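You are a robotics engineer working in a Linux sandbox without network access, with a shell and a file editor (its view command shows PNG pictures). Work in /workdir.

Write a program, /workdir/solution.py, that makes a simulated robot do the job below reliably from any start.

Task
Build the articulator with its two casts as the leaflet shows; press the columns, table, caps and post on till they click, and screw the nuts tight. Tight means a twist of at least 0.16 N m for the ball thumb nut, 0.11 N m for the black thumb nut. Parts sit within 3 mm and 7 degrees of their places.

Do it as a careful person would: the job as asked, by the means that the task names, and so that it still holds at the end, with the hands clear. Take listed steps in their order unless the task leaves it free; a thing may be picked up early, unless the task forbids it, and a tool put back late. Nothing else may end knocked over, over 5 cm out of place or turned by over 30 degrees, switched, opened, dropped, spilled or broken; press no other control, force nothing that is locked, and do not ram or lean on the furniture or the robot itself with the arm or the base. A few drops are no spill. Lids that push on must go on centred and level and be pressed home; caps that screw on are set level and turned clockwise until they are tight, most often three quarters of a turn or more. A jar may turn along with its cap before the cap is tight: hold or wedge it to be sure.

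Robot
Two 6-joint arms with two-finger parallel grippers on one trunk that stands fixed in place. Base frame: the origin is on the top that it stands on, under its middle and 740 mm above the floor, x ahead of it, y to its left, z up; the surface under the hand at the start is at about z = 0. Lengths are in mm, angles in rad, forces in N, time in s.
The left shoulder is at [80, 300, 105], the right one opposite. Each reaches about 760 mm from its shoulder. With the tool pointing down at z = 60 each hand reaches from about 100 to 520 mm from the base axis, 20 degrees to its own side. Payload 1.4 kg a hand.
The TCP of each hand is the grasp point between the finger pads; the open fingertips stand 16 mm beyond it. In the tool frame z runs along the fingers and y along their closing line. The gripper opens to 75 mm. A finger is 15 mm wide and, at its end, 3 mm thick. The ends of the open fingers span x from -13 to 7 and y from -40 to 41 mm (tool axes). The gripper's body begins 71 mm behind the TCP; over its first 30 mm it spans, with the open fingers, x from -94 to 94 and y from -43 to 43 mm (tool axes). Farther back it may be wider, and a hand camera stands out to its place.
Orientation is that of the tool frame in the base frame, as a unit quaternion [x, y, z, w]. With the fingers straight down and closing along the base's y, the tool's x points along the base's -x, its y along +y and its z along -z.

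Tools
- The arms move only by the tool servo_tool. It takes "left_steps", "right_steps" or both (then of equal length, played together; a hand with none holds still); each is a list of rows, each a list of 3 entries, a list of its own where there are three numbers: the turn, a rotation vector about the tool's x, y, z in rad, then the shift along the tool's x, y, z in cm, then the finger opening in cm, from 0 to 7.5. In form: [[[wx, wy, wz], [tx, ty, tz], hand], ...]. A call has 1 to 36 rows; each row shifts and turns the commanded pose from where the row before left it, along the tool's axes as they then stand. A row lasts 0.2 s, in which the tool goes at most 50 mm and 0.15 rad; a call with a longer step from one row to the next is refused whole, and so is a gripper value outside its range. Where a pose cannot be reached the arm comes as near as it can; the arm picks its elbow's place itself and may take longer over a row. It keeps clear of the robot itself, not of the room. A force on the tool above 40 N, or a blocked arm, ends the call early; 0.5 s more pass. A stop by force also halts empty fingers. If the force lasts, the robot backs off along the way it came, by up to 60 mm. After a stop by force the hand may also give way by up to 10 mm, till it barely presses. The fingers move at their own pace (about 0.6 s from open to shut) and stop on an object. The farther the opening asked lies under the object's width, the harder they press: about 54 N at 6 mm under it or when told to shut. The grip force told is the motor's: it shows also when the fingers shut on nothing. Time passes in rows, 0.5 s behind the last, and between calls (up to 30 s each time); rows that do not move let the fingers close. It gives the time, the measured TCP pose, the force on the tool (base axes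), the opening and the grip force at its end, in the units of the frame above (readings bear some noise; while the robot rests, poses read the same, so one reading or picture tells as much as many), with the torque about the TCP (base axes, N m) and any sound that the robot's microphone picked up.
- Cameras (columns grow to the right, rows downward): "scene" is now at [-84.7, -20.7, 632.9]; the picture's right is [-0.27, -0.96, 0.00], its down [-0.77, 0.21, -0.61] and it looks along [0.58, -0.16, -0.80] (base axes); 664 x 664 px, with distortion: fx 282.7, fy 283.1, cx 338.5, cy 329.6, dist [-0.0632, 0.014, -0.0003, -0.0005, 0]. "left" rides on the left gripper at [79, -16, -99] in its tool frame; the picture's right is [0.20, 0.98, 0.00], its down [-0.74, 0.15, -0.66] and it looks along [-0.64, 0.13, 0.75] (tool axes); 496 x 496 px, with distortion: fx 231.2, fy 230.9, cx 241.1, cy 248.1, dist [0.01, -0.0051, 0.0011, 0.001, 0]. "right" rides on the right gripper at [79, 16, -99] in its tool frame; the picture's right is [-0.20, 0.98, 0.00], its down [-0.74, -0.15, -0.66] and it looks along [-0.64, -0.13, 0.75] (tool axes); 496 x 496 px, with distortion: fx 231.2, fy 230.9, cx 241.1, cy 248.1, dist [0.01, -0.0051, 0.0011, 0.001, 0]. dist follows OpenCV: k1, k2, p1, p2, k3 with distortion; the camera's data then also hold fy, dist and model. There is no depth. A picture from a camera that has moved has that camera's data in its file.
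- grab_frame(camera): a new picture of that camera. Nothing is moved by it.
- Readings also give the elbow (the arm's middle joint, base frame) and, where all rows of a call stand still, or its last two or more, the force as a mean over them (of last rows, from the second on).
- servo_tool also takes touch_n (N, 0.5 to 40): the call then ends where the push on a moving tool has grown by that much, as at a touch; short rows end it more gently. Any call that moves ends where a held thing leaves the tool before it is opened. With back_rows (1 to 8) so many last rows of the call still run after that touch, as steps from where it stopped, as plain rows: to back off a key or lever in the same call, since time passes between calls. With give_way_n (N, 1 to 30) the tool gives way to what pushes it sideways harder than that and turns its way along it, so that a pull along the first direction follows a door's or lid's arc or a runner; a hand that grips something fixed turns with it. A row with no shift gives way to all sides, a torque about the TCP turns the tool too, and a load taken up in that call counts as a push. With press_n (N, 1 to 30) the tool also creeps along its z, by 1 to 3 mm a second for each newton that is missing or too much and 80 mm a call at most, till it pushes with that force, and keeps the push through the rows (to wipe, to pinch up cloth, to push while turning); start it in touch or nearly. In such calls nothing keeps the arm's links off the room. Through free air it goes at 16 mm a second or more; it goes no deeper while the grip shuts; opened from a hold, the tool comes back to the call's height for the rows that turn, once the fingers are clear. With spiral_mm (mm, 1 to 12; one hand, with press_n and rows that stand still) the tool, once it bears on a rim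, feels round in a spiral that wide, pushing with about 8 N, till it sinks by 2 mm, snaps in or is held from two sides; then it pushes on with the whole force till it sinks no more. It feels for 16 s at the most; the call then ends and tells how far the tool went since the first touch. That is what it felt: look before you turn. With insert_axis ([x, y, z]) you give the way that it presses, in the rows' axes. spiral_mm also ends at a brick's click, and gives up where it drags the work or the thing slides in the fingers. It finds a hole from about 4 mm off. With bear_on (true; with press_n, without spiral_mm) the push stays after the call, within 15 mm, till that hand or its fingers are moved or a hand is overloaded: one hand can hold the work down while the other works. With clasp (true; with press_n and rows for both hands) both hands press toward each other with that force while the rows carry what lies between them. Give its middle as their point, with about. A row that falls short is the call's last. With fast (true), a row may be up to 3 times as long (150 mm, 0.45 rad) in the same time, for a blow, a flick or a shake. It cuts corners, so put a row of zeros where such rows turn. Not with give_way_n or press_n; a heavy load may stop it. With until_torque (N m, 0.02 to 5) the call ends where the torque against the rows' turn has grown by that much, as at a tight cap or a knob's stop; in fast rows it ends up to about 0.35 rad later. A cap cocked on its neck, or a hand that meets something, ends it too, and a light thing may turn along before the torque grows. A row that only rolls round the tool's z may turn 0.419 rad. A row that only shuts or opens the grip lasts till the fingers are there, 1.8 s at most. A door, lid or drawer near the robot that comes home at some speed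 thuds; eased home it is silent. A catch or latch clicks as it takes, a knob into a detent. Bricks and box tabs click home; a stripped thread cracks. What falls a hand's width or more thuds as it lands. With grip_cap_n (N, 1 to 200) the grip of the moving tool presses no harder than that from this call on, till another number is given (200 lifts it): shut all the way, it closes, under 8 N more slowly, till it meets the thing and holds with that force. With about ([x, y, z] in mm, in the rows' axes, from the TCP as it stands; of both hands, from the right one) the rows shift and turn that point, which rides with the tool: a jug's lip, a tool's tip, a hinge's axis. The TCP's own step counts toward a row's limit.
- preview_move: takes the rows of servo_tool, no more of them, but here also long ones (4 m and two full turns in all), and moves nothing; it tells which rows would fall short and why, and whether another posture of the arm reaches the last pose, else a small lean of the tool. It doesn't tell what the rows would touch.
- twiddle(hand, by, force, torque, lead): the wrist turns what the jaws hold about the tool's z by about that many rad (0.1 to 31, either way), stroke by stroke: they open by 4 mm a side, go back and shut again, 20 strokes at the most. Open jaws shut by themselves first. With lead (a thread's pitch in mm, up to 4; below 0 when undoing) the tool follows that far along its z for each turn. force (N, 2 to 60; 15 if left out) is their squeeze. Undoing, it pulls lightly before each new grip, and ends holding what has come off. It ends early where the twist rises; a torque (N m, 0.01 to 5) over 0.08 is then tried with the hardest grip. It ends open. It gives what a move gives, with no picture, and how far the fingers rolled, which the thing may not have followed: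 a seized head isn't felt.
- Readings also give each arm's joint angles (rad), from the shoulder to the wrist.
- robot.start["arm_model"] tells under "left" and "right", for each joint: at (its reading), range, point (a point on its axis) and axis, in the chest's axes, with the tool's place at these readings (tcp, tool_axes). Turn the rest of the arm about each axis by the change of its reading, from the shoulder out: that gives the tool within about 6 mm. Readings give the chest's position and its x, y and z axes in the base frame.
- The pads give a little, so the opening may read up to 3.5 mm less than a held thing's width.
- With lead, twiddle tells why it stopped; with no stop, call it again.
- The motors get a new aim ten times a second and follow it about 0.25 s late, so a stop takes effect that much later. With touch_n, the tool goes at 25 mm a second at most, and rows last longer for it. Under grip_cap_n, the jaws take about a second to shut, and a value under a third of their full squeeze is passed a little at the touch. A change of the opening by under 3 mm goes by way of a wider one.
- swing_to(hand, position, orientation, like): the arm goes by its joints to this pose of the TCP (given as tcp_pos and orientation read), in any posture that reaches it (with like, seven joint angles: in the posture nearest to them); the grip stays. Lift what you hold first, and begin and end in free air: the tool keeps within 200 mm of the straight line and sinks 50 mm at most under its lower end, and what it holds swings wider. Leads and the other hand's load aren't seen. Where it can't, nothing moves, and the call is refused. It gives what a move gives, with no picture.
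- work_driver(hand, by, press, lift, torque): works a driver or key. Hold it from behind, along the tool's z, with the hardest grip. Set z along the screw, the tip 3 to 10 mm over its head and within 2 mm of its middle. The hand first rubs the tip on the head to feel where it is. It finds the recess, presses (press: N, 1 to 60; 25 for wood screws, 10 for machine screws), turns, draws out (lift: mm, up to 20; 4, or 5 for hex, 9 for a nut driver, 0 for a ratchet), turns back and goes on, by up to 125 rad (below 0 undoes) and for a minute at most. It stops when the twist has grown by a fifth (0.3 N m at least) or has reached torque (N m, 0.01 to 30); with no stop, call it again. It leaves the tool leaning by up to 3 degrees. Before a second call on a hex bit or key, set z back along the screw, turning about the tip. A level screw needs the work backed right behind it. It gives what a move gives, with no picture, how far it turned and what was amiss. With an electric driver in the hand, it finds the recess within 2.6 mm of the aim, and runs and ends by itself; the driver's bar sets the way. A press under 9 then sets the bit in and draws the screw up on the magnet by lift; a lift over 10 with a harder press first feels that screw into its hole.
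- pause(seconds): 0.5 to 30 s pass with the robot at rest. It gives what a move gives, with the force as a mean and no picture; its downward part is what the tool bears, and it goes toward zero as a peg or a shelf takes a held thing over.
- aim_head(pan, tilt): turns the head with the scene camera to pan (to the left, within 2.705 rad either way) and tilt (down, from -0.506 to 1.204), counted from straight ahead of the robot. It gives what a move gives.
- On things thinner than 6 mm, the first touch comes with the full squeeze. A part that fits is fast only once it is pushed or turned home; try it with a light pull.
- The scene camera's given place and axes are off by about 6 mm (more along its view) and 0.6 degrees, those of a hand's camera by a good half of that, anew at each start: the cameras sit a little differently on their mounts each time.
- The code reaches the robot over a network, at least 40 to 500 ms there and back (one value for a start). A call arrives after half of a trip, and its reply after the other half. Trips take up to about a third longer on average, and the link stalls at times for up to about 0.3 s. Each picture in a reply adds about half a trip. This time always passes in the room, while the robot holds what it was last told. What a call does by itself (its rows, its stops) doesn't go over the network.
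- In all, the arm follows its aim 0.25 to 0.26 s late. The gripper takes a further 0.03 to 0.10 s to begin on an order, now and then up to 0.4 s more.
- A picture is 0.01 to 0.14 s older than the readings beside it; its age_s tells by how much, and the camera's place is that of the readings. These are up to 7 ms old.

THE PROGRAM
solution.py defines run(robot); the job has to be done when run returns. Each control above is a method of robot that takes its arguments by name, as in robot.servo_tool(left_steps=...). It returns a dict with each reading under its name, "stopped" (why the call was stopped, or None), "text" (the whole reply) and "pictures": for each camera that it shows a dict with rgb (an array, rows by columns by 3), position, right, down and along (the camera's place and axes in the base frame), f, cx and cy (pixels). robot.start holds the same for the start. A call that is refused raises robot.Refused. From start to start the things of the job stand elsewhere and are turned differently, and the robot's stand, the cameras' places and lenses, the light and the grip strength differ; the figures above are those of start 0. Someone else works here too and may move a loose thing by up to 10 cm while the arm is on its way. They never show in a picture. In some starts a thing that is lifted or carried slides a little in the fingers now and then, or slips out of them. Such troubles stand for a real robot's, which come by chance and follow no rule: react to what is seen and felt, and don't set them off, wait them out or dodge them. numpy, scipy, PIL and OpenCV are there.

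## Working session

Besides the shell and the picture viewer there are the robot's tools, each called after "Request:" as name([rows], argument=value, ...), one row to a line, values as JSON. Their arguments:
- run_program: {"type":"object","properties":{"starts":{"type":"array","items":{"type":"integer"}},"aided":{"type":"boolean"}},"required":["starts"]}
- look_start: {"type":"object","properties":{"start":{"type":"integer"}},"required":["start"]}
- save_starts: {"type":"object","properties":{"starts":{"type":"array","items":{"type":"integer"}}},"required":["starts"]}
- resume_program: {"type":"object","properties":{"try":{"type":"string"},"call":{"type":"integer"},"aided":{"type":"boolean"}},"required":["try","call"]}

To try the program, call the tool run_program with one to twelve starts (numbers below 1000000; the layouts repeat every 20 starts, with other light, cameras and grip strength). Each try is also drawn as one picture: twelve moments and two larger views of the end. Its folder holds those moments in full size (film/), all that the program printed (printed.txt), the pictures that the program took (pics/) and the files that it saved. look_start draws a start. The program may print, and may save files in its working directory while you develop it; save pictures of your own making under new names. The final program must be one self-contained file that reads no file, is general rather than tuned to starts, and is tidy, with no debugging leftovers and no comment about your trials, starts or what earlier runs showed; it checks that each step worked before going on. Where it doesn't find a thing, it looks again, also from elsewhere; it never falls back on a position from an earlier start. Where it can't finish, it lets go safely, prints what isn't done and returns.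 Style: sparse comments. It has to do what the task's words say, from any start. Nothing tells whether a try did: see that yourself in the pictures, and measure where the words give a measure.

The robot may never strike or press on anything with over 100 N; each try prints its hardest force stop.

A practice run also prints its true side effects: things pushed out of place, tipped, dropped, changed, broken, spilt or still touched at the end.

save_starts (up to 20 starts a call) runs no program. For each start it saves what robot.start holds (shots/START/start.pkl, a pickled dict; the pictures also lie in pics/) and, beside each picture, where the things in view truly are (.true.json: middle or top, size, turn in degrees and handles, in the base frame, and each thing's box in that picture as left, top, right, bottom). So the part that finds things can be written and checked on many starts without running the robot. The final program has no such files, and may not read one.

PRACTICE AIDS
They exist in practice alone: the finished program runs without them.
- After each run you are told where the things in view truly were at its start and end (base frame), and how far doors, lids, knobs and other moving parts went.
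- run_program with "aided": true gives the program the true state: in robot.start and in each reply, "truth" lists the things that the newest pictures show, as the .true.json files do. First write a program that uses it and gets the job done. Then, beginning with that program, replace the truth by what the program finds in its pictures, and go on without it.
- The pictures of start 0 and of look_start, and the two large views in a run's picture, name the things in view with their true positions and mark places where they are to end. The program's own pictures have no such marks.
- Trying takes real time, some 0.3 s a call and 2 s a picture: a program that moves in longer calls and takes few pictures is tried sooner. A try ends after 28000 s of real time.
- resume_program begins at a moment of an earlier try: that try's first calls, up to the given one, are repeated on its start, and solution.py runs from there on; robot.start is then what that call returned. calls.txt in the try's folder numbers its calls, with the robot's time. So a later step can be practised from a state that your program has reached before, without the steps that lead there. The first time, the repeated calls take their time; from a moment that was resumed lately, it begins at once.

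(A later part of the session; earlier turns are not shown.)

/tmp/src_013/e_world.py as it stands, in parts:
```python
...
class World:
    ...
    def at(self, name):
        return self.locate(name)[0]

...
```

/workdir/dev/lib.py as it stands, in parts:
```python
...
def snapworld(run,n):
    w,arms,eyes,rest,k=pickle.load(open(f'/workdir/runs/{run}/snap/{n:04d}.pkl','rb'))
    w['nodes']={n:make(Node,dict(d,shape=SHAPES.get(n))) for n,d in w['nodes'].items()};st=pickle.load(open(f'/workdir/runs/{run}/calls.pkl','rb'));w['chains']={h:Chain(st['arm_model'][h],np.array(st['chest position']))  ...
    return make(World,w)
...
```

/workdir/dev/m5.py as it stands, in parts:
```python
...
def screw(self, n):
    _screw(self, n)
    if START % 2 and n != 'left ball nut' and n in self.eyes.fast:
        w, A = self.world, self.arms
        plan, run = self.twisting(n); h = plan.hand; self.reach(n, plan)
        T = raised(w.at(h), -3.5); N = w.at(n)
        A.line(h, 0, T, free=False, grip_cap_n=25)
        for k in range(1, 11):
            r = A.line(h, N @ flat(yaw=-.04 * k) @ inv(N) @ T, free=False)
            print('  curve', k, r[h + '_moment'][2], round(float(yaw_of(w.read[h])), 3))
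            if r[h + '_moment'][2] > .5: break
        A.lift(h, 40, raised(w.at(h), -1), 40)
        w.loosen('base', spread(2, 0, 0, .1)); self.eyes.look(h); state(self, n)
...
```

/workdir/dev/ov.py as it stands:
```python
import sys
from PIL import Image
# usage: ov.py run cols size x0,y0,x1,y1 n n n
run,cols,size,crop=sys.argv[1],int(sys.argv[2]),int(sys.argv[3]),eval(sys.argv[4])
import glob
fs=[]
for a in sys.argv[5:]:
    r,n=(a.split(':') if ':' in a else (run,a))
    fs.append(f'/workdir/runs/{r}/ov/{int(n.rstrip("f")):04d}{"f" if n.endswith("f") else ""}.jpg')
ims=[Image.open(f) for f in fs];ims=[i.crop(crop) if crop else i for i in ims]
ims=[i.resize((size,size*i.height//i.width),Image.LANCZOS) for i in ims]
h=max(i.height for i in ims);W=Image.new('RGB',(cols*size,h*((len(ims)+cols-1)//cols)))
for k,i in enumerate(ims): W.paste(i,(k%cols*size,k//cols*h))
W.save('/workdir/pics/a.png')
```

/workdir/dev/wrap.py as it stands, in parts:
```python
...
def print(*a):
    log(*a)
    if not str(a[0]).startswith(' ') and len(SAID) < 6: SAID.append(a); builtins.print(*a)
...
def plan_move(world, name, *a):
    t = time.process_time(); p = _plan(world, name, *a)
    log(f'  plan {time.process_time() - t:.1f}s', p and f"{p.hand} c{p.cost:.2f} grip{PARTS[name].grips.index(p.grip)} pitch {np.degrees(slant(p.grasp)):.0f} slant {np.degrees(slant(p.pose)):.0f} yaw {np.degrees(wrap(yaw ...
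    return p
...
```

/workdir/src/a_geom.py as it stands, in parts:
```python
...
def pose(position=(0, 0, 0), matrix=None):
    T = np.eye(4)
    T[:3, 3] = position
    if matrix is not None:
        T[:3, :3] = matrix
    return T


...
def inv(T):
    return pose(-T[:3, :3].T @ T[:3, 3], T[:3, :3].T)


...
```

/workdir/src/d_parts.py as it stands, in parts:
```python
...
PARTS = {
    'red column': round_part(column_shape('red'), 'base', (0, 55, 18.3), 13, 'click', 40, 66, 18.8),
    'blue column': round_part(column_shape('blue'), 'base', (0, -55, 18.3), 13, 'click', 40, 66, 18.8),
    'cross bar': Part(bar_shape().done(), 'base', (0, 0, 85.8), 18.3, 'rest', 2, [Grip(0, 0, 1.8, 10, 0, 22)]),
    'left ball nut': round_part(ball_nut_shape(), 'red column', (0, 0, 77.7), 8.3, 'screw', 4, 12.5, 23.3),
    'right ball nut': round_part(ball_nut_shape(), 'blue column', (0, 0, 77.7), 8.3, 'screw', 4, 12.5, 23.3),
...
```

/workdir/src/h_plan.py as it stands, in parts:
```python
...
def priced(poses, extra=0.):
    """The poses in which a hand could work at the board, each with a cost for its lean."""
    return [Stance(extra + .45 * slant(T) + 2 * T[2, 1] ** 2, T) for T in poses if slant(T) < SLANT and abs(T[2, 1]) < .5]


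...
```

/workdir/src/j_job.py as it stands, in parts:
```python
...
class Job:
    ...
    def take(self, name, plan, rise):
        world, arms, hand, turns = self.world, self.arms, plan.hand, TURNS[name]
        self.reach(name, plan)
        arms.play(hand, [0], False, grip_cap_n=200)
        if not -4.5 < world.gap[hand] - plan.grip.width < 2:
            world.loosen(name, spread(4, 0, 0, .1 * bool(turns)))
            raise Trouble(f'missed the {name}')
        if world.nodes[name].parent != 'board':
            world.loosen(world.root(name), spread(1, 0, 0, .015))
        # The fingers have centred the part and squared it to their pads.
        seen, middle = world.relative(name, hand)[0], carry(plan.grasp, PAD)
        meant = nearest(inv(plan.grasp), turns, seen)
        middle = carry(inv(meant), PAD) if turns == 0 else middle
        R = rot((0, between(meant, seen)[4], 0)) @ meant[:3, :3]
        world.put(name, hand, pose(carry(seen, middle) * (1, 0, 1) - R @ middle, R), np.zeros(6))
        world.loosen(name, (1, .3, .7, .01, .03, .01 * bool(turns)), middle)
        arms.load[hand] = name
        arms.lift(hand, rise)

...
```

```bash
cd /workdir; sed -n '/^127 /,/^141 /p;/^187 /,/^196 /p;/^250 /,/^271 /p;/^518 /,/^536 /p' runs/014_start4/log.txt | grep -v LOOK | sed -E 's/  +/ /g; s/\[ /[/g; s/, /,/g; s/grip_cap_n=25//' | cut -c1-230
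```

```text
127 t281 r=32rows [-4.3 -3.2 7.6] [0.01 0. 3.93] g0  until_torque=0.25 -> [312.6,-25.7,127.2] F [3.5,3.9,8.0] M [-0.15,0.08,0.07] gap 23.0 22.9
128 t286 r=18rows [5.3 2.4 -7.2] [-0.01 -0.01 -3.93] g33 fast=True -> [311.5,-25.6,131.3] F [2.0,4.1,1.0] M [0.0,0.04,-0.07] gap 32.8 0.1
 stroke 15 [0.04 -0.27 1.27] base [4.96 0.29] -0.05
130 t296 r=32rows [-5.8 -2.4 7.5] [0.01 0.01 3.93] g0  until_torque=0.25 -> [313.0,-25.7,124.6] F [3.2,3.2,4.4] M [-0.02,0.05,0.12] gap 22.9 22.8
131 t300 r=18rows [5.4 2.4 -6.9] [-0.01 -0.01 -3.93] g33 fast=True -> [310.2,-26.1,131.0] F [3.6,6.2,3.2] M [-0.05,0.01,-0.03] gap 33.1 0.2
 stroke 15 [0.03 -0.26 0.7 ] base [4.77 0.28] -0.19
133 t309 r=32rows [-4.7 -3.3 8.2] [0.01 0.01 3.92] g0  until_torque=0.25 -> [313.3,-25.8,123.2] F [5.3,4.5,1.6] M [-0.09,-0.02,0.19] gap 22.8 22.8
134 t313 r=18rows [5.4 2.4 -7.2] [-0.01 -0.01 -3.93] g33 fast=True -> [310.8,-26.4,129.4] F [3.8,6.6,1.5] M [-0.05,0.02,-0.07] gap 32.9 0.1
 stroke 15 [0.04 -0.26 0.55] base [4.61 0.28] -0.34
136 t326 r=32rows [-5.3 -3.4 7.5] [0.01 0.01 3.93] g0  until_torque=0.25 -> [311.3,-24.3,123.2] F [-4.4,-2.5,-0.7] M [0.14,-0.01,-0.06] gap 23.0 25.2 stopped in row 31 (right hand): the torque grew by the amoun
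137 t330 r=17rows [2.5 2.2 -6.7] [-0. -0.02 -3.59] g33 fast=True -> [310.6,-27.3,129.5] F [3.1,6.1,2.5] M [-0.05,-0.03,-0.07] gap 33.2 0.1
 stroke 14 [0.03 -0.26 0.48] base [4.78 0.29] -0.25
139 t343 r=32rows [-5.2 -4.3 7.3] [0.02 0.01 3.93] g0  until_torque=0.25 -> [313.4,-25.5,123.1] F [4.6,4.3,2.4] M [-0.07,0.01,0.16] gap 23.3 22.0
140 t347 r=18rows [5.4 2.4 -7.6] [-0.01 -0.01 -3.93] g33 fast=True -> [310.3,-25.9,130.0] F [-2.8,-2.6,-2.2] M [0.06,-0.05,-0.06] gap 33.1 0.1
187 t581 r=32rows [-4.7 -3.4 7.6] [0.01 0.01 3.93] g0  until_torque=0.25 -> [313.3,-25.4,123.3] F [4.2,4.3,2.8] M [-0.01,0.06,0.29] gap 23.3 22.4
188 t586 r=18rows [5.5 2.3 -6.9] [-0.01 -0.01 -3.93] g33 fast=True -> [311.0,-27.2,129.6] F [2.8,5.4,1.7] M [-0.03,0.02,-0.04] gap 33.2 0.0
 stroke 15 [-0.04 -0.1 0.37] base [4.78 0.1 ] -0.68
190 t592 r=32rows [-5.1 -3.9 7.6] [0.01 0.01 3.93] g0  until_torque=0.25 -> [310.6,-26.4,126.2] F [4.0,5.9,3.5] M [-0.03,0.02,-0.09] gap 23.2 24.5 stopped in row 15 (right hand): the torque grew by the amoun
191 t595 r=9rows [0.5 0.6 -3.5] [0.01 -0.01 -1.5 ] g33 fast=True -> [311.6,-26.7,128.6] F [1.1,3.9,0.8] M [0.05,0.07,-0.03] gap 32.8 0.1
 stroke 6 [-0.04 -0.11 0.6 ] base [4.88 0.07] -0.68
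193 t606 r=32rows [-5.4 -3.1 7.5] [0.02 0.01 3.94] g0  until_torque=0.25 -> [311.7,-25.0,122.2] F [-4.7,-4.2,-0.5] M [-0.01,0.0,-0.16] gap 22.8 23.3 stopped in row 25 (right hand): the torque grew by the amoun
194 t610 r=13rows [2.4 1.3 -7.8] [0.01 -0.01 -2.72] g33 fast=True -> [311.3,-27.1,130.3] F [3.4,6.1,2.4] M [-0.03,0.02,-0.05] gap 32.8 0.1
 stroke 10 [-0.05 -0.1 0.65] base [5.13 0.07] -0.39
196 t612 r=5rows [1.5 0.2 -36.6] [0. 0. -0.] g33 -> [312.1,-28.0,167.3] F [-3.5,-6.4,-4.2] M [0.05,0.02,-0.06] gap 32.8 0.2
250 t755 r=32rows [-5.6 -3.3 7. ] [0.01 0.01 3.92] g0  until_torque=0.25 -> [313.0,-139.1,123.0] F [4.0,1.7,5.2] M [-0.05,-0.03,0.24] gap 23.3 24.0
251 t759 r=18rows [5.3 2.6 -6.5] [-0.01 -0.01 -3.93] g33 fast=True -> [310.8,-138.6,128.3] F [-0.9,-0.6,-2.8] M [0.03,-0.02,-0.03] gap 33.2 0.1
 stroke 15 [0.16 -0.07 0.92] base [5.16 -0.1 ] -0.31
253 t770 r=32rows [-4.6 -3.4 7.2] [0.02 0.01 3.94] g0  until_torque=0.25 -> [311.7,-138.1,121.8] F [-4.4,-1.0,0.5] M [0.0,-0.01,-0.11] gap 23.0 25.1 stopped in row 27 (right hand): the torque grew by the amoun
254 t774 r=15rows [2.3 2.2 -6.7] [-0. -0.02 -3.07] g33 fast=True -> [310.9,-139.2,128.3] F [-1.7,-1.7,-2.4] M [0.04,-0.04,0.02] gap 32.8 0.2
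 stroke 12 [0.15 -0.07 0.8 ] base [5.11 -0.03] -0.34
256 t784 r=32rows [-5.1 -4.2 7. ] [0.02 0.01 3.93] g0  until_torque=0.25 -> [313.0,-138.9,122.0] F [4.3,3.5,2.9] M [-0.05,0.06,0.31] gap 23.1 22.2
257 t788 r=18rows [5.3 2.6 -7. ] [-0.01 -0.01 -3.93] g33 fast=True -> [311.6,-139.0,127.7] F [-0.9,0.6,-0.7] M [-0.01,-0.05,-0.03] gap 33.4 0.1
 stroke 15 [0.15 -0.05 0.61] base [5.14 -0.13] -0.37
259 t802 r=32rows [-5.5 -3.2 7.1] [0.02 0.01 3.93] g0  until_torque=0.25 -> [312.8,-138.9,121.5] F [3.1,2.3,0.9] M [0.06,-0.04,0.33] gap 23.0 25.5
260 t806 r=18rows [5.3 2.6 -7.5] [-0.01 -0.01 -3.93] g33 fast=True -> [310.2,-138.7,128.2] F [3.0,3.5,1.6] M [0.02,0.08,-0.07] gap 33.1 0.1
 stroke 15 [0.15 -0.04 0.6 ] base [5.14 -0.13] -0.38
262 t814 r=32rows [-4.1 -3.7 7.5] [0.01 0.01 3.92] g0  until_torque=0.25 -> [313.0,-139.3,121.5] F [3.1,2.4,1.6] M [0.02,-0.13,0.3] gap 23.2 22.4
263 t819 r=18rows [5.3 2.6 -7.3] [-0.01 -0.01 -3.93] g33 fast=True -> [311.5,-139.3,128.1] F [0.9,1.7,2.2] M [0.01,-0.04,-0.03] gap 33.4 0.0
 stroke 15 [0.14 -0.04 0.57] base [5.15 -0.16] -0.41
265 t826 r=32rows [-5.6 -3.5 7.1] [0.01 0.01 3.93] g0  until_torque=0.25 -> [310.2,-137.6,123.9] F [0.8,2.0,1.6] M [-0.05,-0.07,-0.08] gap 23.3 23.2 stopped in row 16 (right hand): the torque grew by the amoun
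266 t828 r=9rows [1.2 -0. -4.1] [0.01 -0.01 -1.59] g33 fast=True -> [311.3,-139.0,127.7] F [3.2,3.9,2.2] M [-0.04,0.02,-0.05] gap 33.2 0.0
 stroke 6 [0.14 -0.03 0.74] base [5.15 -0.19] -0.4
268 t834 r=32rows [-5.2 -3.2 7.5] [0.02 0.01 3.93] g0  until_torque=0.25 -> [311.1,-139.3,124.4] F [3.3,3.5,4.5] M [0.0,-0.01,-0.09] gap 23.0 25.2 stopped in row 11 (right hand): the torque grew by the amoun
269 t836 r=6rows [-0.2 0.3 -3.8] [-0. -0.01 -0.83] g33 fast=True -> [310.9,-139.0,127.0] F [1.4,2.1,0.9] M [0.01,-0.03,-0.04] gap 32.9 0.0
 stroke 3 [0.14 -0.03 0.9 ] base [5.11 -0.15] -0.43
271 t838 r=5rows [1. -0.1 -37.9] [-0. 0. -0.] g33 -> [311.2,-139.9,165.3] F [-2.4,-1.8,-2.7] M [0.05,-0.05,-0.03] gap 32.9 0.0
518 t1272 r=32rows [-5.3 -2.8 7.7] [0.01 0.01 3.92] g0  until_torque=0.2 -> [245.9,-82.4,158.9] F [0.9,-0.8,6.9] M [-0.14,0.12,0.04] gap 28.5 24.1
519 t1277 r=18rows [4.9 2.5 -6.7] [-0.01 -0.01 -3.93] g39 fast=True -> [243.5,-81.1,163.0] F [1.9,4.9,2.3] M [-0.02,0.03,-0.04] gap 39.4 0.0
 stroke 15 [-0.28 -0.36 0.94] base [4.82 -0.15] -0.6
521 t1288 r=32rows [-4. -3.6 7.7] [0.01 0.01 3.93] g0  until_torque=0.2 -> [247.3,-81.6,157.5] F [2.4,2.2,4.4] M [-0.07,-0.05,0.49] gap 28.8 24.9
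522 t1293 r=18rows [5. 2.6 -7.4] [-0.01 -0.01 -3.93] g39 fast=True -> [244.8,-81.5,163.6] F [2.3,3.6,2.7] M [0.02,-0.06,-0.06] gap 39.0 0.0
 stroke 15 [-0.25 -0.32 0.42] base [5.08 -0.81] -0.98
524 t1301 r=32rows [-5. -3.3 7.8] [0.01 0.01 3.92] g0  until_torque=0.2 -> [246.8,-81.0,156.4] F [3.5,1.6,4.3] M [0.03,0.05,0.37] gap 28.9 22.4
525 t1305 r=18rows [5. 2.5 -6.5] [-0.01 -0.01 -3.93] g39 fast=True -> [244.4,-81.5,161.9] F [0.6,0.9,-1.2] M [-0.02,-0.02,-0.07] gap 38.6 0.0
 stroke 15 [-0.23 -0.29 0.14] base [5.08 -0.62] -1.06
527 t1314 r=32rows [-4.7 -3.8 7.6] [0.01 0.01 3.92] g0  until_torque=0.2 -> [246.2,-79.9,155.3] F [4.4,1.7,4.6] M [-0.03,0.09,0.38] gap 29.0 22.2
528 t1318 r=18rows [5. 2.5 -7.7] [-0.01 -0.01 -3.93] g39 fast=True -> [244.2,-81.0,162.4] F [2.0,4.1,1.8] M [-0.03,0.02,-0.05] gap 39.2 0.0
 stroke 15 [-0.21 -0.28 0.02] base [4.71 -0.55] -0.68
530 t1321 r=32rows [-4.6 -2.9 7.9] [0.01 0.01 3.93] g0  until_torque=0.2 -> [245.7,-81.7,162.2] F [1.6,4.9,3.9] M [-0.13,0.01,-0.25] gap 29.3 25.3 stopped in row 5 (right hand): the torque grew by the amount
531 t1322 r=3rows [-1.3 0.2 -0.2] [-0. -0.02 -0.05] g39 fast=True -> [244.9,-80.1,162.0] F [0.9,3.6,1.9] M [0.02,-0.02,-0.05] gap 39.1 0.0
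 stroke 0 [-0.22 -0.28 0.28] base [5.04 -0.17] -0.1
533 t1325 r=32rows [-4.7 -1.7 7.4] [0.01 0.02 3.94] g0  until_torque=0.2 -> [244.7,-81.4,161.1] F [1.6,4.4,3.3] M [-0.12,0.04,-0.2] gap 29.3 23.0 stopped in row 5 (right hand): the torque grew by the amount
534 t1326 r=3rows [-0. 0.4 -1.2] [-0. -0.01 -0.07] g39 fast=True -> [244.5,-81.1,161.0] F [-0.9,-0.3,-2.3] M [0.0,-0.04,-0.04] gap 39.1 0.1
 stroke 0 [-0.22 -0.29 0.43] base [5.19 -0.09] -0.18
536 t1328 r=3rows [0.8 0.1 -19.6] [0. -0. -0.] g39 -> [244.8,-81.4,181.7] F [-1.6,-3.7,-2.4] M [0.02,-0.02,-0.03] gap 39.1 0.1
```

```bash
cd /workdir; sed -n '/^272 /,/^303 /p' runs/014_start4/log.txt | sed -E 's/  +/ /g; s/\[ /[/g; s/, /,/g; s/grip_cap_n=200//' | cut -c1-200; echo; sed -n '/^ADD blue/,/^ADD cross/p' runs/014_start4/log.txt | sed -E 's/  +/ /g; s/\[ /[/g; s/, /,/g; s/grip_cap_n=200//' | cut -c1-200 | tail -24
```

```text
272 t844 r=23rows [206.1 -51.1 -58.5] [0.39 -0.07 2.93] g33 -> [311.5,-391.9,218.5] F [3.9,-0.6,3.4] M [0.01,0.11,-0.01] gap 32.9 0.0
273 LOOK scene 0.5s all 0.92 {'red column': [0.61,39.26,0.7,0.49],'blue column': [0.47,39.78,0.85,0.49]}
 FIND 0.6s {'orange plate': ([320,-240],[0.8,139.97,0.87,1.0]),'left lock pin': ([415,-169],[0.97,33.36,0.63,0.57])} still []
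ADD green plate
SNAP 273
 plan 1.9s right c0.87 grip0 pitch 32 slant 32 yaw 0
274 t849 r=8rows [178.3 180.4 70. ] [-0.17 -0.21 -0.25] g75 -> [229.2,-192.5,71.9] F [2.3,2.4,2.4] M [-0.03,0.1,0.03] gap 74.5 0.1
275 LOOK right 0.6s all 0.92 {'green plate': [0.98,497.76,0.92,1.0]}
276 t851 r=4rows [20.2 -2.8 29. ] [0.01 0. -0. ] g75 -> [229.5,-195.0,37.3] F [-1.1,1.0,1.3] M [-0.02,0.05,-0.04] gap 74.5 0.1
277 LOOK right 0.6s all 0.90 {}
278 t853 r=2rows [3.7 -0. 4.5] [0. -0. -0.] g75 -> [229.2,-194.9,31.1] F [-0.6,-0.1,2.2] M [0.01,0.09,0.0] gap 74.5 0.1
279 t854 r=1rows [0. 0. 0.] [0. 0. 0.] g0  -> [229.4,-194.4,30.6] F [-1.1,-2.7,0.7] M [0.1,0.01,0.05] gap 59.4 50.3
280 t856 r=2rows [-8.2 0.7 -11.8] [0. -0. -0.] g0 -> [230.3,-194.2,44.1] F [1.2,-0.6,-3.7] M [0.04,-0.06,0.0] gap 59.4 50.2
281 t857 r=6rows [-32. 118.4 -16. ] [-0.01 0. 0.01] g0 -> [252.1,-77.1,78.9] F [0.4,1.9,2.5] M [-0.05,0.07,0.07] gap 59.4 50.5
282 LOOK right 0.7s all 0.92 {'black nut': [0.64,30.03,0.05,0.33],'red cap': [0.48,35.58,0.01,0.61],'green plate': [0.84,413.13,0.81,0.83]}
283 t860 r=5rows [13. -0.3 12.8] [-0. -0.04 0.01] g0 -> [248.2,-77.4,61.3] F [0.4,0.1,1.5] M [-0.05,0.07,0.02] gap 59.4 49.6
284 LOOK right 0.5s all 0.93 {'green plate': [0.92,409.14,0.74,0.83]}
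 off [2.32 -1.06 -0.76] [-0.29 -0.81 0.32] in hand [3.95 -0.05 15.93]
285 t863 r=9rows [12.6 0.7 13. ] [-0. 0.01 0. ] g0 touch_n=14 -> [248.9,-77.2,55.3] F [-2.0,-1.5,-0.1] M [0.02,-0.09,-0.02] gap 58.8 49.1 stopped in row 7 (right hand): the force on the tool changed
286 LOOK right 0.5s all 0.91 {'cross bar': [0.45,94.18,0.99,0.23],'green plate': [0.94,400.13,0.87,0.83]}
 seen [3.1 -0.45 7.62] [-0.59 0.26 -0.39]
287 t866 r=9rows [5.7 0.7 -0.8] [-0.01 -0.01 -0. ] g0 -> [246.2,-74.8,55.1] F [2.9,2.6,3.9] M [-0.08,0.1,0.02] gap 58.8 49.1
288 t867 r=5rows [4.2 -0.5 7.7] [0. 0. -0.] g0 touch_n=14 -> [248.8,-75.7,55.2] F [-1.3,-1.5,0.1] M [-0.04,-0.06,-0.02] gap 58.8 48.8 stopped in row 5 (right hand): the force on the tool changed
289 LOOK right 0.7s all 0.92 {'green plate': [0.95,397.44,0.91,0.83]}
 seen [3.51 1.26 7.35] [-0.04 -0.11 -0.32]
290 t870 r=5rows [-1.5 -0.9 -7.8] [-0.01 0. -0.01] g0 -> [243.8,-77.7,62.1] F [0.4,-0.9,1.6] M [-0.06,0.0,-0.04] gap 58.8 48.8
291 LOOK right 0.7s all 0.94 {'left lock pin': [0.85,17.65,0.16,0.19],'green plate': [0.95,397.98,0.93,0.83]}
 off [-0.88 -1.7 -0.52] [-0.65 0.45 -0.01] in hand [2.9 -0.19 16.92]
292 t873 r=9rows [11.4 1.1 14.6] [-0.01 -0.01 0.01] g0 touch_n=14 -> [244.9,-76.8,50.3] F [-2.0,4.6,3.5] M [-0.17,0.01,-0.08] gap 58.8 48.8 stopped in row 9 (right hand): the force on the tool changed
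293 LOOK right 0.7s all 0.91 {'left lock pin': [0.86,25.77,0.22,0.26],'green plate': [0.96,397.91,0.91,0.83]}
 seen [0.35 -0.16 2.24] [-0.17 -0.24 0.63]
294 t875 r=4rows [4.5 0.4 4.7] [0. 0. 0.01] g0 touch_n=14 -> [244.8,-76.8,50.2] F [-1.8,2.3,3.3] M [-0.24,0.01,-0.05] gap 58.8 49.0 stopped in row 4 (right hand): the force on the tool changed
295 LOOK right 0.6s all 0.90 {'red column': [0.61,43.44,0.6,0.16],'left lock pin': [0.81,18.79,0.21,0.2],'green plate': [0.97,397.93,0.91,0.83]}
 seen [0.4 -0.2 2.17] [-0.36 -0.21 0.69]
296 t878 r=4rows [4.5 0.5 4.7] [0. 0. 0.01] g0 touch_n=14 -> [244.8,-76.7,50.0] F [-1.6,-0.7,2.1] M [-0.05,0.02,0.0] gap 58.8 49.4 stopped in row 4 (right hand): the force on the tool changed
297 LOOK right 0.6s all 0.90 {'left lock pin': [0.9,25.72,0.26,0.26],'green plate': [0.93,398.73,0.9,0.83]}
 seen [0.53 -0.24 2.29] [-0.54 -0.72 0.61]
298 t880 r=4rows [4.4 0.3 4.7] [-0. 0.01 0.01] g0 touch_n=14 -> [244.9,-76.5,50.0] F [-2.4,-3.3,0.2] M [0.02,-0.07,-0.02] gap 58.8 48.8 stopped in row 4 (right hand): the force on the tool changed
299 LOOK right 0.5s all 0.91 {'left lock pin': [0.86,25.73,0.23,0.26],'green plate': [0.96,396.72,0.91,0.83]}
 seen [0.58 -0.09 2.15] [-0.55 0.01 0.45]
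300 t882 r=6rows [-6.9 0.9 -10.1] [-0. 0. 0.01] g0 -> [242.8,-76.7,62.1] F [0.7,0.2,2.2] M [-0.1,-0.03,0.02] gap 58.8 49.5
301 LOOK right 0.5s all 0.92 {'red cap': [0.98,36.16,0.27,0.63],'green plate': [0.96,398.32,0.91,0.83]}
 off [-1.48 -0.51 -0.51] [0.15 0.43 -0.05] in hand [2.83 -0.25 16.88]
302 t885 r=8rows [10.6 0.2 15. ] [0. -0.01 -0. ] g0 touch_n=14 -> [245.0,-76.6,50.3] F [-1.9,2.3,3.7] M [-0.25,-0.01,-0.01] gap 58.8 48.5 stopped in row 8 (right hand): the force on the tool changed
303 LOOK right 0.6s all 0.90 {'left lock pin': [0.83,26.69,0.3,0.27],'green plate': [0.97,397.27,0.89,0.83]}

50 LOOK left 0.8s all 0.94 {'blue column': [0.81,253.49,0.91,0.72]}
 off [1.46 -0.14 -1.48] [-3.43 -3.04 -0. ] in hand [18.24 0.39 59.45]
51 t112 l=4rows [-4.6 0.1 -0.1] [0. 0.08 -0. ] g0 -> [307.8,-142.4,112.4] F [1.9,-2.4,4.1] M [0.09,-0.03,0.0] gap 17.5 49.8
52 LOOK left 0.5s all 0.94 {'blue column': [0.79,256.67,0.89,0.72]}
 off [-1.7 -0.09 -2.36] [2. 1.48 -0.01] in hand [20.81 0.37 59.62]
53 t114 l=4rows [0.8 1.4 -2.7] [-0. -0.05 -0. ] g0 -> [306.8,-139.2,112.8] F [4.6,-9.3,5.9] M [0.1,0.02,0.02] gap 17.5 50.4
54 LOOK left 0.7s all 0.94 {'blue column': [0.81,273.02,0.87,0.74]}
 off [-4.49 4.87 -4.09] [3.18 2.69 -0.02] in hand [25.48 0.21 59.79]
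55 t118 l=11rows [6. 0.9 19.1] [-0. -0.07 0. ] g0 touch_n=14 -> [307.4,-139.9,97.7] F [2.1,-3.7,10.5] M [0.1,-0.15,0.04] gap 17.5 50.0 heard: snap
56 LOOK left 0.7s all 0.93 {'blue column': [0.83,270.4,0.9,0.75]}
 seen [0.7 -0.28 1.81] [-1.18 -1.01 0. ]
57 t120 l=4rows [1. 0.1 0.5] [-0. 0.02 -0. ] g0 touch_n=14 -> [307.6,-139.8,98.6] F [-5.3,8.9,-2.9] M [-0.34,-0.21,0.01] gap 17.6 50.0 stopped in row 4 (left hand): the force on the tool changed 
58 LOOK left 0.6s all 0.93 {'blue column': [0.89,261.78,0.92,0.73]}
 seen [0.54 -0.03 2.53] [-0.03 -0.21 0. ]
59 t123 l=4rows [2.7 0.1 5.9] [0. 0. 0.] g0 touch_n=14 -> [307.4,-139.4,98.7] F [-6.5,10.6,-4.8] M [-0.24,-0.31,0.0] gap 17.5 50.1 stopped in row 4 (left hand): the force on the tool changed 
60 LOOK left 0.5s all 0.94 {'blue column': [0.88,257.87,0.92,0.72]}
 seen [0.98 -0.82 2.76] [-0.97 -0.9 0. ]
61 t125 l=4rows [2.4 0.3 6.3] [0. 0.02 -0. ] g0 touch_n=14 -> [307.5,-139.1,97.5] F [0.6,-3.3,11.4] M [0.11,-0.33,0.06] gap 17.6 49.5
62 LOOK left 0.5s all 0.94 {'blue column': [0.85,257.52,0.92,0.73]}
 seen [0.62 -0.49 2.28] [-0.58 -0.43 0. ]
63 t128 l=8rows [-18.2 -1.5 -47.4] [-0. -0. 0.] g27 -> [309.9,-140.8,143.3] F [-3.8,6.8,-1.9] M [-0.03,-0.07,0.04] gap 26.7 0.1
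64 LOOK left 0.6s all 0.95 {'blue column': [0.92,291.99,0.95,0.97]}
 ends [-0.09 -54.75 19.3 ] [-0.04 -0.11 -44.75]
ADD cross bar
```

```bash
cd /workdir; python3 dev/ov.py 014_start4 3 640 "(200,150,800,750)" 277 284 293 52 54 56
```

```text
(no output)
```

View /workdir/pics/a.png

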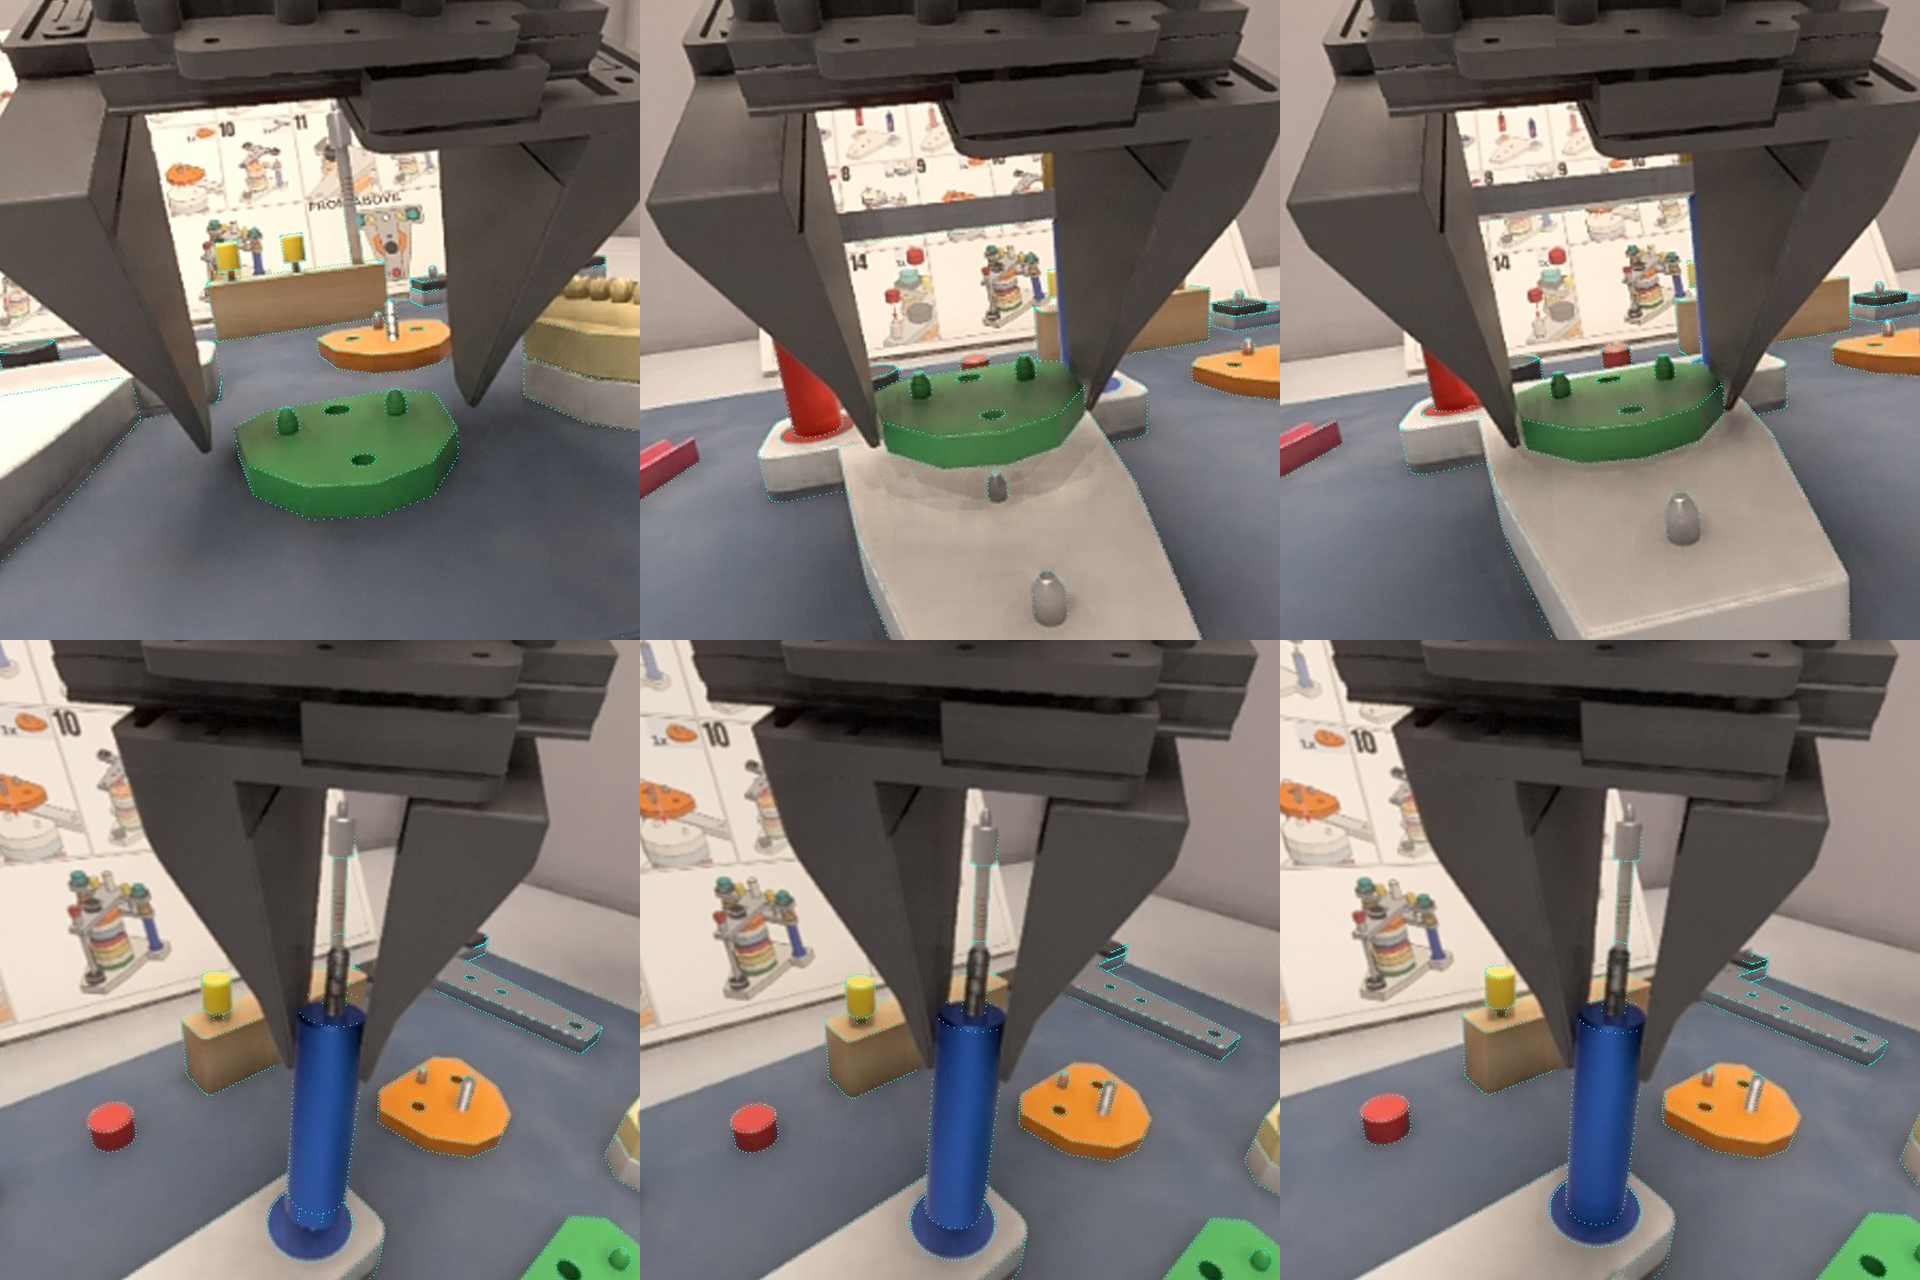

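```bash
cd /workdir; cat > /tmp/q.py <<'E'
import sys;sys.path.insert(0,'dev');from lib import *
w=snapworld('014_start4',273);n='green plate';part=PARTS[n]
seat=w.at('base')@pose(part.seat)
p=plan_move(w,n,15,lambda G:priced([seat@G]),15.5)
print(p.grip,p.grasp,inv(p.grasp),p.pose,w.at(n),sep='\n')
E
python3 /tmp/q.py; grep -B3 'missed the green' runs/014_start4/log.txt | cut -c1-200; grep -h 'in hand\|^ADD\|plan' runs/014_start4/log.txt | awk '/^ADD/{n=$0;k=0;next}/plan/{p=$0;next}{if(k++==0)print n,p,substr($0,index($0,"in hand"))}' | sed -E 's/  +/ /g'
```

```text
Grip(x=8, y=0, low=1.8, high=8.7, way=1.5707963267948966, width=63.8)
[[-0.85  0.    0.53  1.27]
 [ 0.    1.    0.    0.  ]
 [-0.53  0.   -0.85 18.91]
 [ 0.    0.    0.    1.  ]]
[[-0.85  0.   -0.53 11.1 ]
 [ 0.    1.    0.    0.  ]
 [ 0.53  0.   -0.85 15.36]
 [ 0.    0.    0.    1.  ]]
[[  -0.85   -0.01    0.53  224.71]
 [  -0.01    1.      0.   -195.23]
 [  -0.53   -0.     -0.85   27.09]
 [   0.      0.      0.      1.  ]]
[[   1.     -0.01    0.    223.41]
 [   0.01    1.      0.   -195.25]
 [  -0.     -0.      1.      8.18]
 [   0.      0.      0.      1.  ]]
341 LOOK right 0.4s all 0.97 {}
342 t936  r=3rows [3.2 1.4 7.8] [-0.   -0.01  0.  ] g75 -> [405.9, 75.7, 35.3] F [-0.6, 0.0, 1.9] M [0.0, 0.12, -0.02] gap 74.9 0.1
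343 t937  r=1rows [0. 0. 0.] [0. 0. 0.] g0 grip_cap_n=200 -> [406.8, 75.3, 34.3] F [-1.4, -1.4, 0.6] M [0.02, 0.01, -0.01] gap 55.3 49.6
missed the green plate
--
350 LOOK right 0.2s all 0.99 {}
351 t947  r=3rows [2.5 0.3 6.2] [-0.01 -0.01  0.  ] g75 -> [426.7, 82.4, 33.8] F [4.0, 5.3, 4.6] M [0.06, 0.12, 0.05] gap 74.7 0.0
352 t949  r=1rows [0. 0. 0.] [0. 0. 0.] g0 grip_cap_n=200 -> [427.1, 82.5, 33.8] F [3.3, 4.8, 3.7] M [-0.07, 0.09, -0.05] gap 56.6 49.6
missed the green plate
ADD red column plan 1.4s left c0.32 grip0 pitch 8 slant 8 yaw -74 in hand [ 6.13 0.1 56.25]
ADD blue column plan 1.8s left c0.55 grip0 pitch 24 slant 24 yaw -8 in hand [18.24 0.39 59.45]
ADD cross bar plan 0.3s right c0.24 grip0 pitch 8 slant 8 yaw 91 in hand [ 1.22 0.05 18.75]
ADD left ball nut plan 1.8s left c0.32 grip0 pitch 16 slant 16 yaw -27 in hand [ 2.03 0.03 20.88]
ADD right ball nut plan 2.0s left c0.57 grip0 pitch 32 slant 32 yaw -17 in hand [ 4.8 0.15 22.43]
ADD green plate plan 1.9s right c0.87 grip0 pitch 32 slant 32 yaw 0 in hand [ 3.95 -0.05 15.93]
ADD green plate plan 1.9s right c0.87 grip0 pitch 32 slant 32 yaw 0 in hand [ 3. -0.24 16.32]
ADD green plate plan 1.6s left c1.21 grip2 pitch 40 slant 40 yaw -16 in hand [ 4.69 -4.47 18.95]
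ADD incisal table plan 0.3s left c0.06 grip0 pitch 0 slant 0 yaw -39 in hand [-0.53 0.06 19.01]
ADD lower cast plan 1.7s right c1.33 grip3 pitch 32 slant 32 yaw 42 in hand [11.02 4.37 31.42]
ADD wax bite plan 0.4s right c0.43 grip0 pitch 16 slant 16 yaw 21 in hand [ 15.14 -15.64 17.37]
ADD upper cast plan 0.4s right c0.30 grip0 pitch 0 slant 0 yaw 0 in hand [ 8.55 -0.3 37.24]
ADD orange plate plan 0.7s right c0.52 grip0 pitch 16 slant 16 yaw 1 in hand [ 9.11 -0.09 16.12]
ADD upper frame plan 0.3s right c0.45 grip0 pitch 8 slant 8 yaw 0 in hand [-34.99 -0.11 22.99]
ADD black nut plan 0.8s right c0.31 grip0 pitch 8 slant 8 yaw 88 in hand [ 1.35 -0.15 20.52]
ADD post plan 4.3s left c0.64 grip0 pitch 24 slant 24 yaw -14 in hand [ 8.66 -0.1 29.22]
ADD left teal cap plan 2.7s right c0.38 grip0 pitch 16 slant 16 yaw 69 in hand [ 3.88 -0.17 23.44]
ADD right teal cap plan 3.5s right c0.56 grip0 pitch 32 slant 32 yaw 67 in hand [ 3.79 -0.1 19.34]
ADD incisal pin plan 2.8s right c0.64 grip0 pitch 32 slant 30 yaw 31 in hand [ 56.75 -0.56 107.51]
ADD incisal pin plan 2.8s right c0.64 grip0 pitch 32 slant 30 yaw 31 in hand [69.01 -0.04 98.91]
```

```bash
cd /workdir; sed -n '/^ADD incisal pin/,$p' runs/014_start4/log.txt | head -44 | sed -E 's/  +/ /g; s/\[ /[/g; s/, /,/g; s/grip_cap_n=200//' | cut -c1-200; sed -n '/^ADD blue/,$p' runs/014_start4/log.txt | head -14 | sed -E 's/  +/ /g; s/\[ /[/g; s/, /,/g; s/grip_cap_n=200//' | cut -c1-200
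```

```text
ADD incisal pin
SNAP 584
 plan 2.8s right c0.64 grip0 pitch 32 slant 30 yaw 31
585 t1421 r=7rows [-21.6 -144.9 27.8] [0.1 0.08 0.06] g28 -> [411.6,-247.1,172.4] F [-5.1,-1.5,-4.1] M [0.03,-0.03,0.0] gap 27.8 0.1
586 LOOK right 0.5s all 0.95 {'base': [0.52,59.93,1.0,0.03],'incisal pin': [0.94,284.75,0.71,0.72]}
587 t1423 r=4rows [17.1 0.3 30.7] [-0.01 -0.01 0. ] g28 -> [413.0,-248.7,137.8] F [3.9,1.6,2.1] M [-0.03,0.07,-0.06] gap 27.8 0.1
588 LOOK right 0.4s all 0.94 {'base': [0.55,171.21,1.0,0.09]}
589 t1425 r=2rows [2.6 -0.1 4.9] [0. -0.01 0. ] g28 -> [412.8,-248.5,131.6] F [4.8,-0.1,1.9] M [-0.06,0.02,-0.01] gap 27.8 0.1
590 t1426 r=1rows [0. 0. 0.] [0. 0. 0.] g0  -> [413.1,-248.7,131.7] F [5.1,0.8,2.6] M [0.01,0.02,-0.02] gap 12.5 50.6
591 t1428 r=6rows [-21.4 -2.2 -36.3] [0. -0. 0.] g0 -> [413.8,-249.2,174.1] F [-4.4,-0.8,-4.1] M [0.01,-0.09,0.01] gap 12.5 49.7
592 t1432 r=15rows [-17.7 270.5 -148. ] [-0.36 -0.07 -0.36] g0 -> [190.2,-88.7,286.1] F [0.5,1.8,3.0] M [-0.07,0.04,-0.02] gap 12.5 50.0
593 LOOK right 0.9s all 0.90 {'green plate': [0.99,160.82,0.21,0.39],'incisal pin': [0.98,297.89,0.87,0.68]}
594 t1434 r=4rows [5.3 0.2 14.2] [0. 0.01 0.01] g0 -> [191.7,-85.6,270.6] F [0.4,2.1,3.7] M [-0.1,0.05,0.01] gap 12.5 50.1
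595 LOOK right 0.9s all 0.91 {'green plate': [0.99,166.95,0.27,0.4],'incisal pin': [0.97,295.95,0.87,0.67]}
 off [-0.68 0.1 -0.82] [-0.21 0.12 0. ] in hand [56.75 -0.56 107.51]
596 t1443 r=36rows [47.9 0.6 74.5] [-0. -0. -0.] g0 touch_n=14 -> [192.3,-82.8,182.7] F [1.0,1.2,1.5] M [-0.07,0.07,0.0] gap 12.5 50.5
597 t1445 r=8rows [10.7 0.1 16.7] [0. -0. 0.] g0 touch_n=14 -> [191.5,-81.8,165.1] F [-1.1,-3.5,6.1] M [-0.29,0.17,0.1] gap 12.5 49.9
598 LOOK right 0.9s all 0.91 {'red cap': [1.0,26.77,0.27,0.38],'incisal pin': [0.92,239.9,0.84,0.57]}
 seen [1.69 3.54 -1.26] [0.46 0.08 -0. ]
599 t1447 r=2rows [0.9 0.9 -0.1] [-0. 0. -0.] g0 touch_n=14 -> [191.2,-81.9,165.1] F [1.8,-0.8,8.3] M [-0.23,0.24,0.07] gap 12.5 50.0
600 LOOK right 0.7s all 0.91 {'red cap': [1.0,28.32,0.28,0.39],'incisal pin': [0.94,230.94,0.84,0.55]}
 seen [1.87 3.85 -1.4 ] [0.43 0.08 -0. ]
601 t1449 r=2rows [0.4 0.2 -0.6] [-0. -0. -0.] g0 touch_n=14 -> [191.2,-81.8,165.1] F [0.7,-0.4,8.5] M [-0.27,0.18,0.05] gap 12.5 50.5
602 LOOK right 0.7s all 0.90 {'red cap': [1.0,28.34,0.25,0.39],'incisal pin': [0.96,236.34,0.85,0.56]}
 seen [2.16 4.25 -1.67] [0.41 0.09 -0. ]
603 t1451 r=2rows [0.3 0.1 -0.4] [0. -0. -0.] g0 touch_n=14 -> [191.2,-82.0,165.1] F [0.1,-0.1,7.0] M [-0.25,0.17,0.03] gap 12.5 49.7
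604 LOOK right 0.7s all 0.90 {'incisal pin': [0.95,230.15,0.86,0.55]}
 seen [2.31 4.49 -1.81] [0.48 0.07 -0. ]
605 t1457 r=22rows [-58.9 -1.5 -92.3] [0. -0. 0.] g0 -> [192.3,-86.5,272.7] F [0.7,2.0,3.8] M [-0.04,0.04,-0.02] gap 12.5 50.0
606 LOOK right 0.9s all 0.91 {'green plate': [0.99,169.3,0.26,0.4],'incisal pin': [0.97,296.99,0.87,0.67]}
 off [-0.44 -1.26 0.68] [-1.05 0.97 0.01] in hand [57.72 -0.44 107.71]
607 t1466 r=36rows [50.5 2.1 71.4] [0. -0.02 -0. ] g0 touch_n=14 -> [191.1,-85.2,184.4] F [0.0,2.1,2.7] M [-0.1,0.02,-0.1] gap 12.5 50.2
608 t1468 r=9rows [12.6 0.2 18.5] [0. -0. 0.] g0 touch_n=14 -> [191.1,-84.8,165.1] F [-2.0,0.6,8.6] M [-0.31,0.22,-0.09] gap 12.5 49.7
609 LOOK right 0.9s all 0.92 {'red cap': [1.0,25.28,0.06,0.36],'incisal pin': [0.92,247.44,0.86,0.57]}
 seen [2.62 2.39 -1.66] [0.21 -0.21 -0. ]
610 t1471 r=2rows [1. -0.4 -0. ] [-0. -0.01 0. ] g0 touch_n=14 -> [192.0,-83.7,164.6] F [-1.4,-0.7,10.9] M [-0.3,0.15,-0.01] gap 12.5 50.1
611 LOOK right 0.9s all 0.92 {'red cap': [1.0,24.19,0.08,0.35],'incisal pin': [0.95,249.03,0.84,0.56]}
 seen [2.19 1.6 -1.58] [-0.67 0.27 0.01]
612 t1473 r=3rows [0.2 0.2 0.1] [-0. -0.03 0. ] g0 touch_n=14 -> [192.0,-83.3,164.7] F [0.4,-0.7,9.4] M [-0.3,0.19,0.03] gap 12.5 49.8
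613 LOOK right 0.9s all 0.92 {'red cap': [1.0,24.62,0.11,0.35],'incisal pin': [0.93,260.18,0.84,0.57]}
 seen [2.84 2.57 -1.64] [-0.42 0.07 0. ]
614 t1475 r=3rows [0.5 -0.1 -0.2] [-0. -0.03 0. ] g0 touch_n=14 -> [192.0,-83.9,164.6] F [-1.5,-2.0,9.2] M [-0.33,0.17,-0.01] gap 12.5 50.1
615 LOOK right 0.9s all 0.91 {'red cap': [0.95,24.87,0.05,0.35],'incisal pin': [0.94,254.19,0.84,0.55]}
 seen [3.99 4.14 -1.6 ] [0.58 -0.45 -0. ]
ADD blue column
SNAP 39
 plan 1.8s left c0.55 grip0 pitch 24 slant 24 yaw -8
40 t95 l=18rows [78.7 272.8 -16.8] [-0.35 -0.28 -0.8 ] g33 -> [414.5,220.1,121.0] F [-1.0,0.7,-0.9] M [-0.04,-0.04,-0.05] gap 32.5 0.1
41 LOOK left 0.3s all 0.84 {'blue column': [0.96,286.91,0.95,0.97]}
42 t97 l=5rows [18.9 1.3 47.1] [0. -0.01 -0. ] g33 -> [415.7,220.5,72.5] F [-1.3,0.3,2.4] M [0.01,0.09,-0.08] gap 32.5 0.1
43 LOOK left 0.3s all 0.87 {}
44 t99 l=3rows [2. -0.3 6.8] [0. -0. 0.] g33 -> [416.6,221.0,64.6] F [-1.2,-0.8,2.2] M [-0.02,0.06,-0.02] gap 32.5 0.1
45 t100 l=1rows [0. 0. 0.] [0. 0. 0.] g0  -> [416.4,220.8,63.6] F [3.2,-2.0,2.2] M [0.1,0.08,0.01] gap 17.7 49.5
46 t101 l=2rows [-5.5 -0.5 -12.8] [0. -0. -0.] g0 -> [417.7,220.1,74.9] F [-0.6,-0.2,-4.4] M [0.02,-0.06,0.03] gap 17.8 49.4
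47 t108 l=28rows [0.2 -346.2 23.8] [0.59 0.13 0.39] g0 -> [306.8,-136.6,125.8] F [-6.4,9.2,-4.8] M [-0.02,-0.06,0.05] gap 17.5 49.5
48 LOOK left 1.0s all 0.94 {'blue column': [0.74,249.09,0.83,0.68]}
49 t110 l=4rows [5.2 -1.9 15.1] [0.01 0.04 0. ] g0 -> [305.2,-137.8,111.4] F [4.3,-8.5,8.1] M [0.18,0.01,0.01] gap 17.5 49.9
50 LOOK left 0.8s all 0.94 {'blue column': [0.81,253.49,0.91,0.72]}
```

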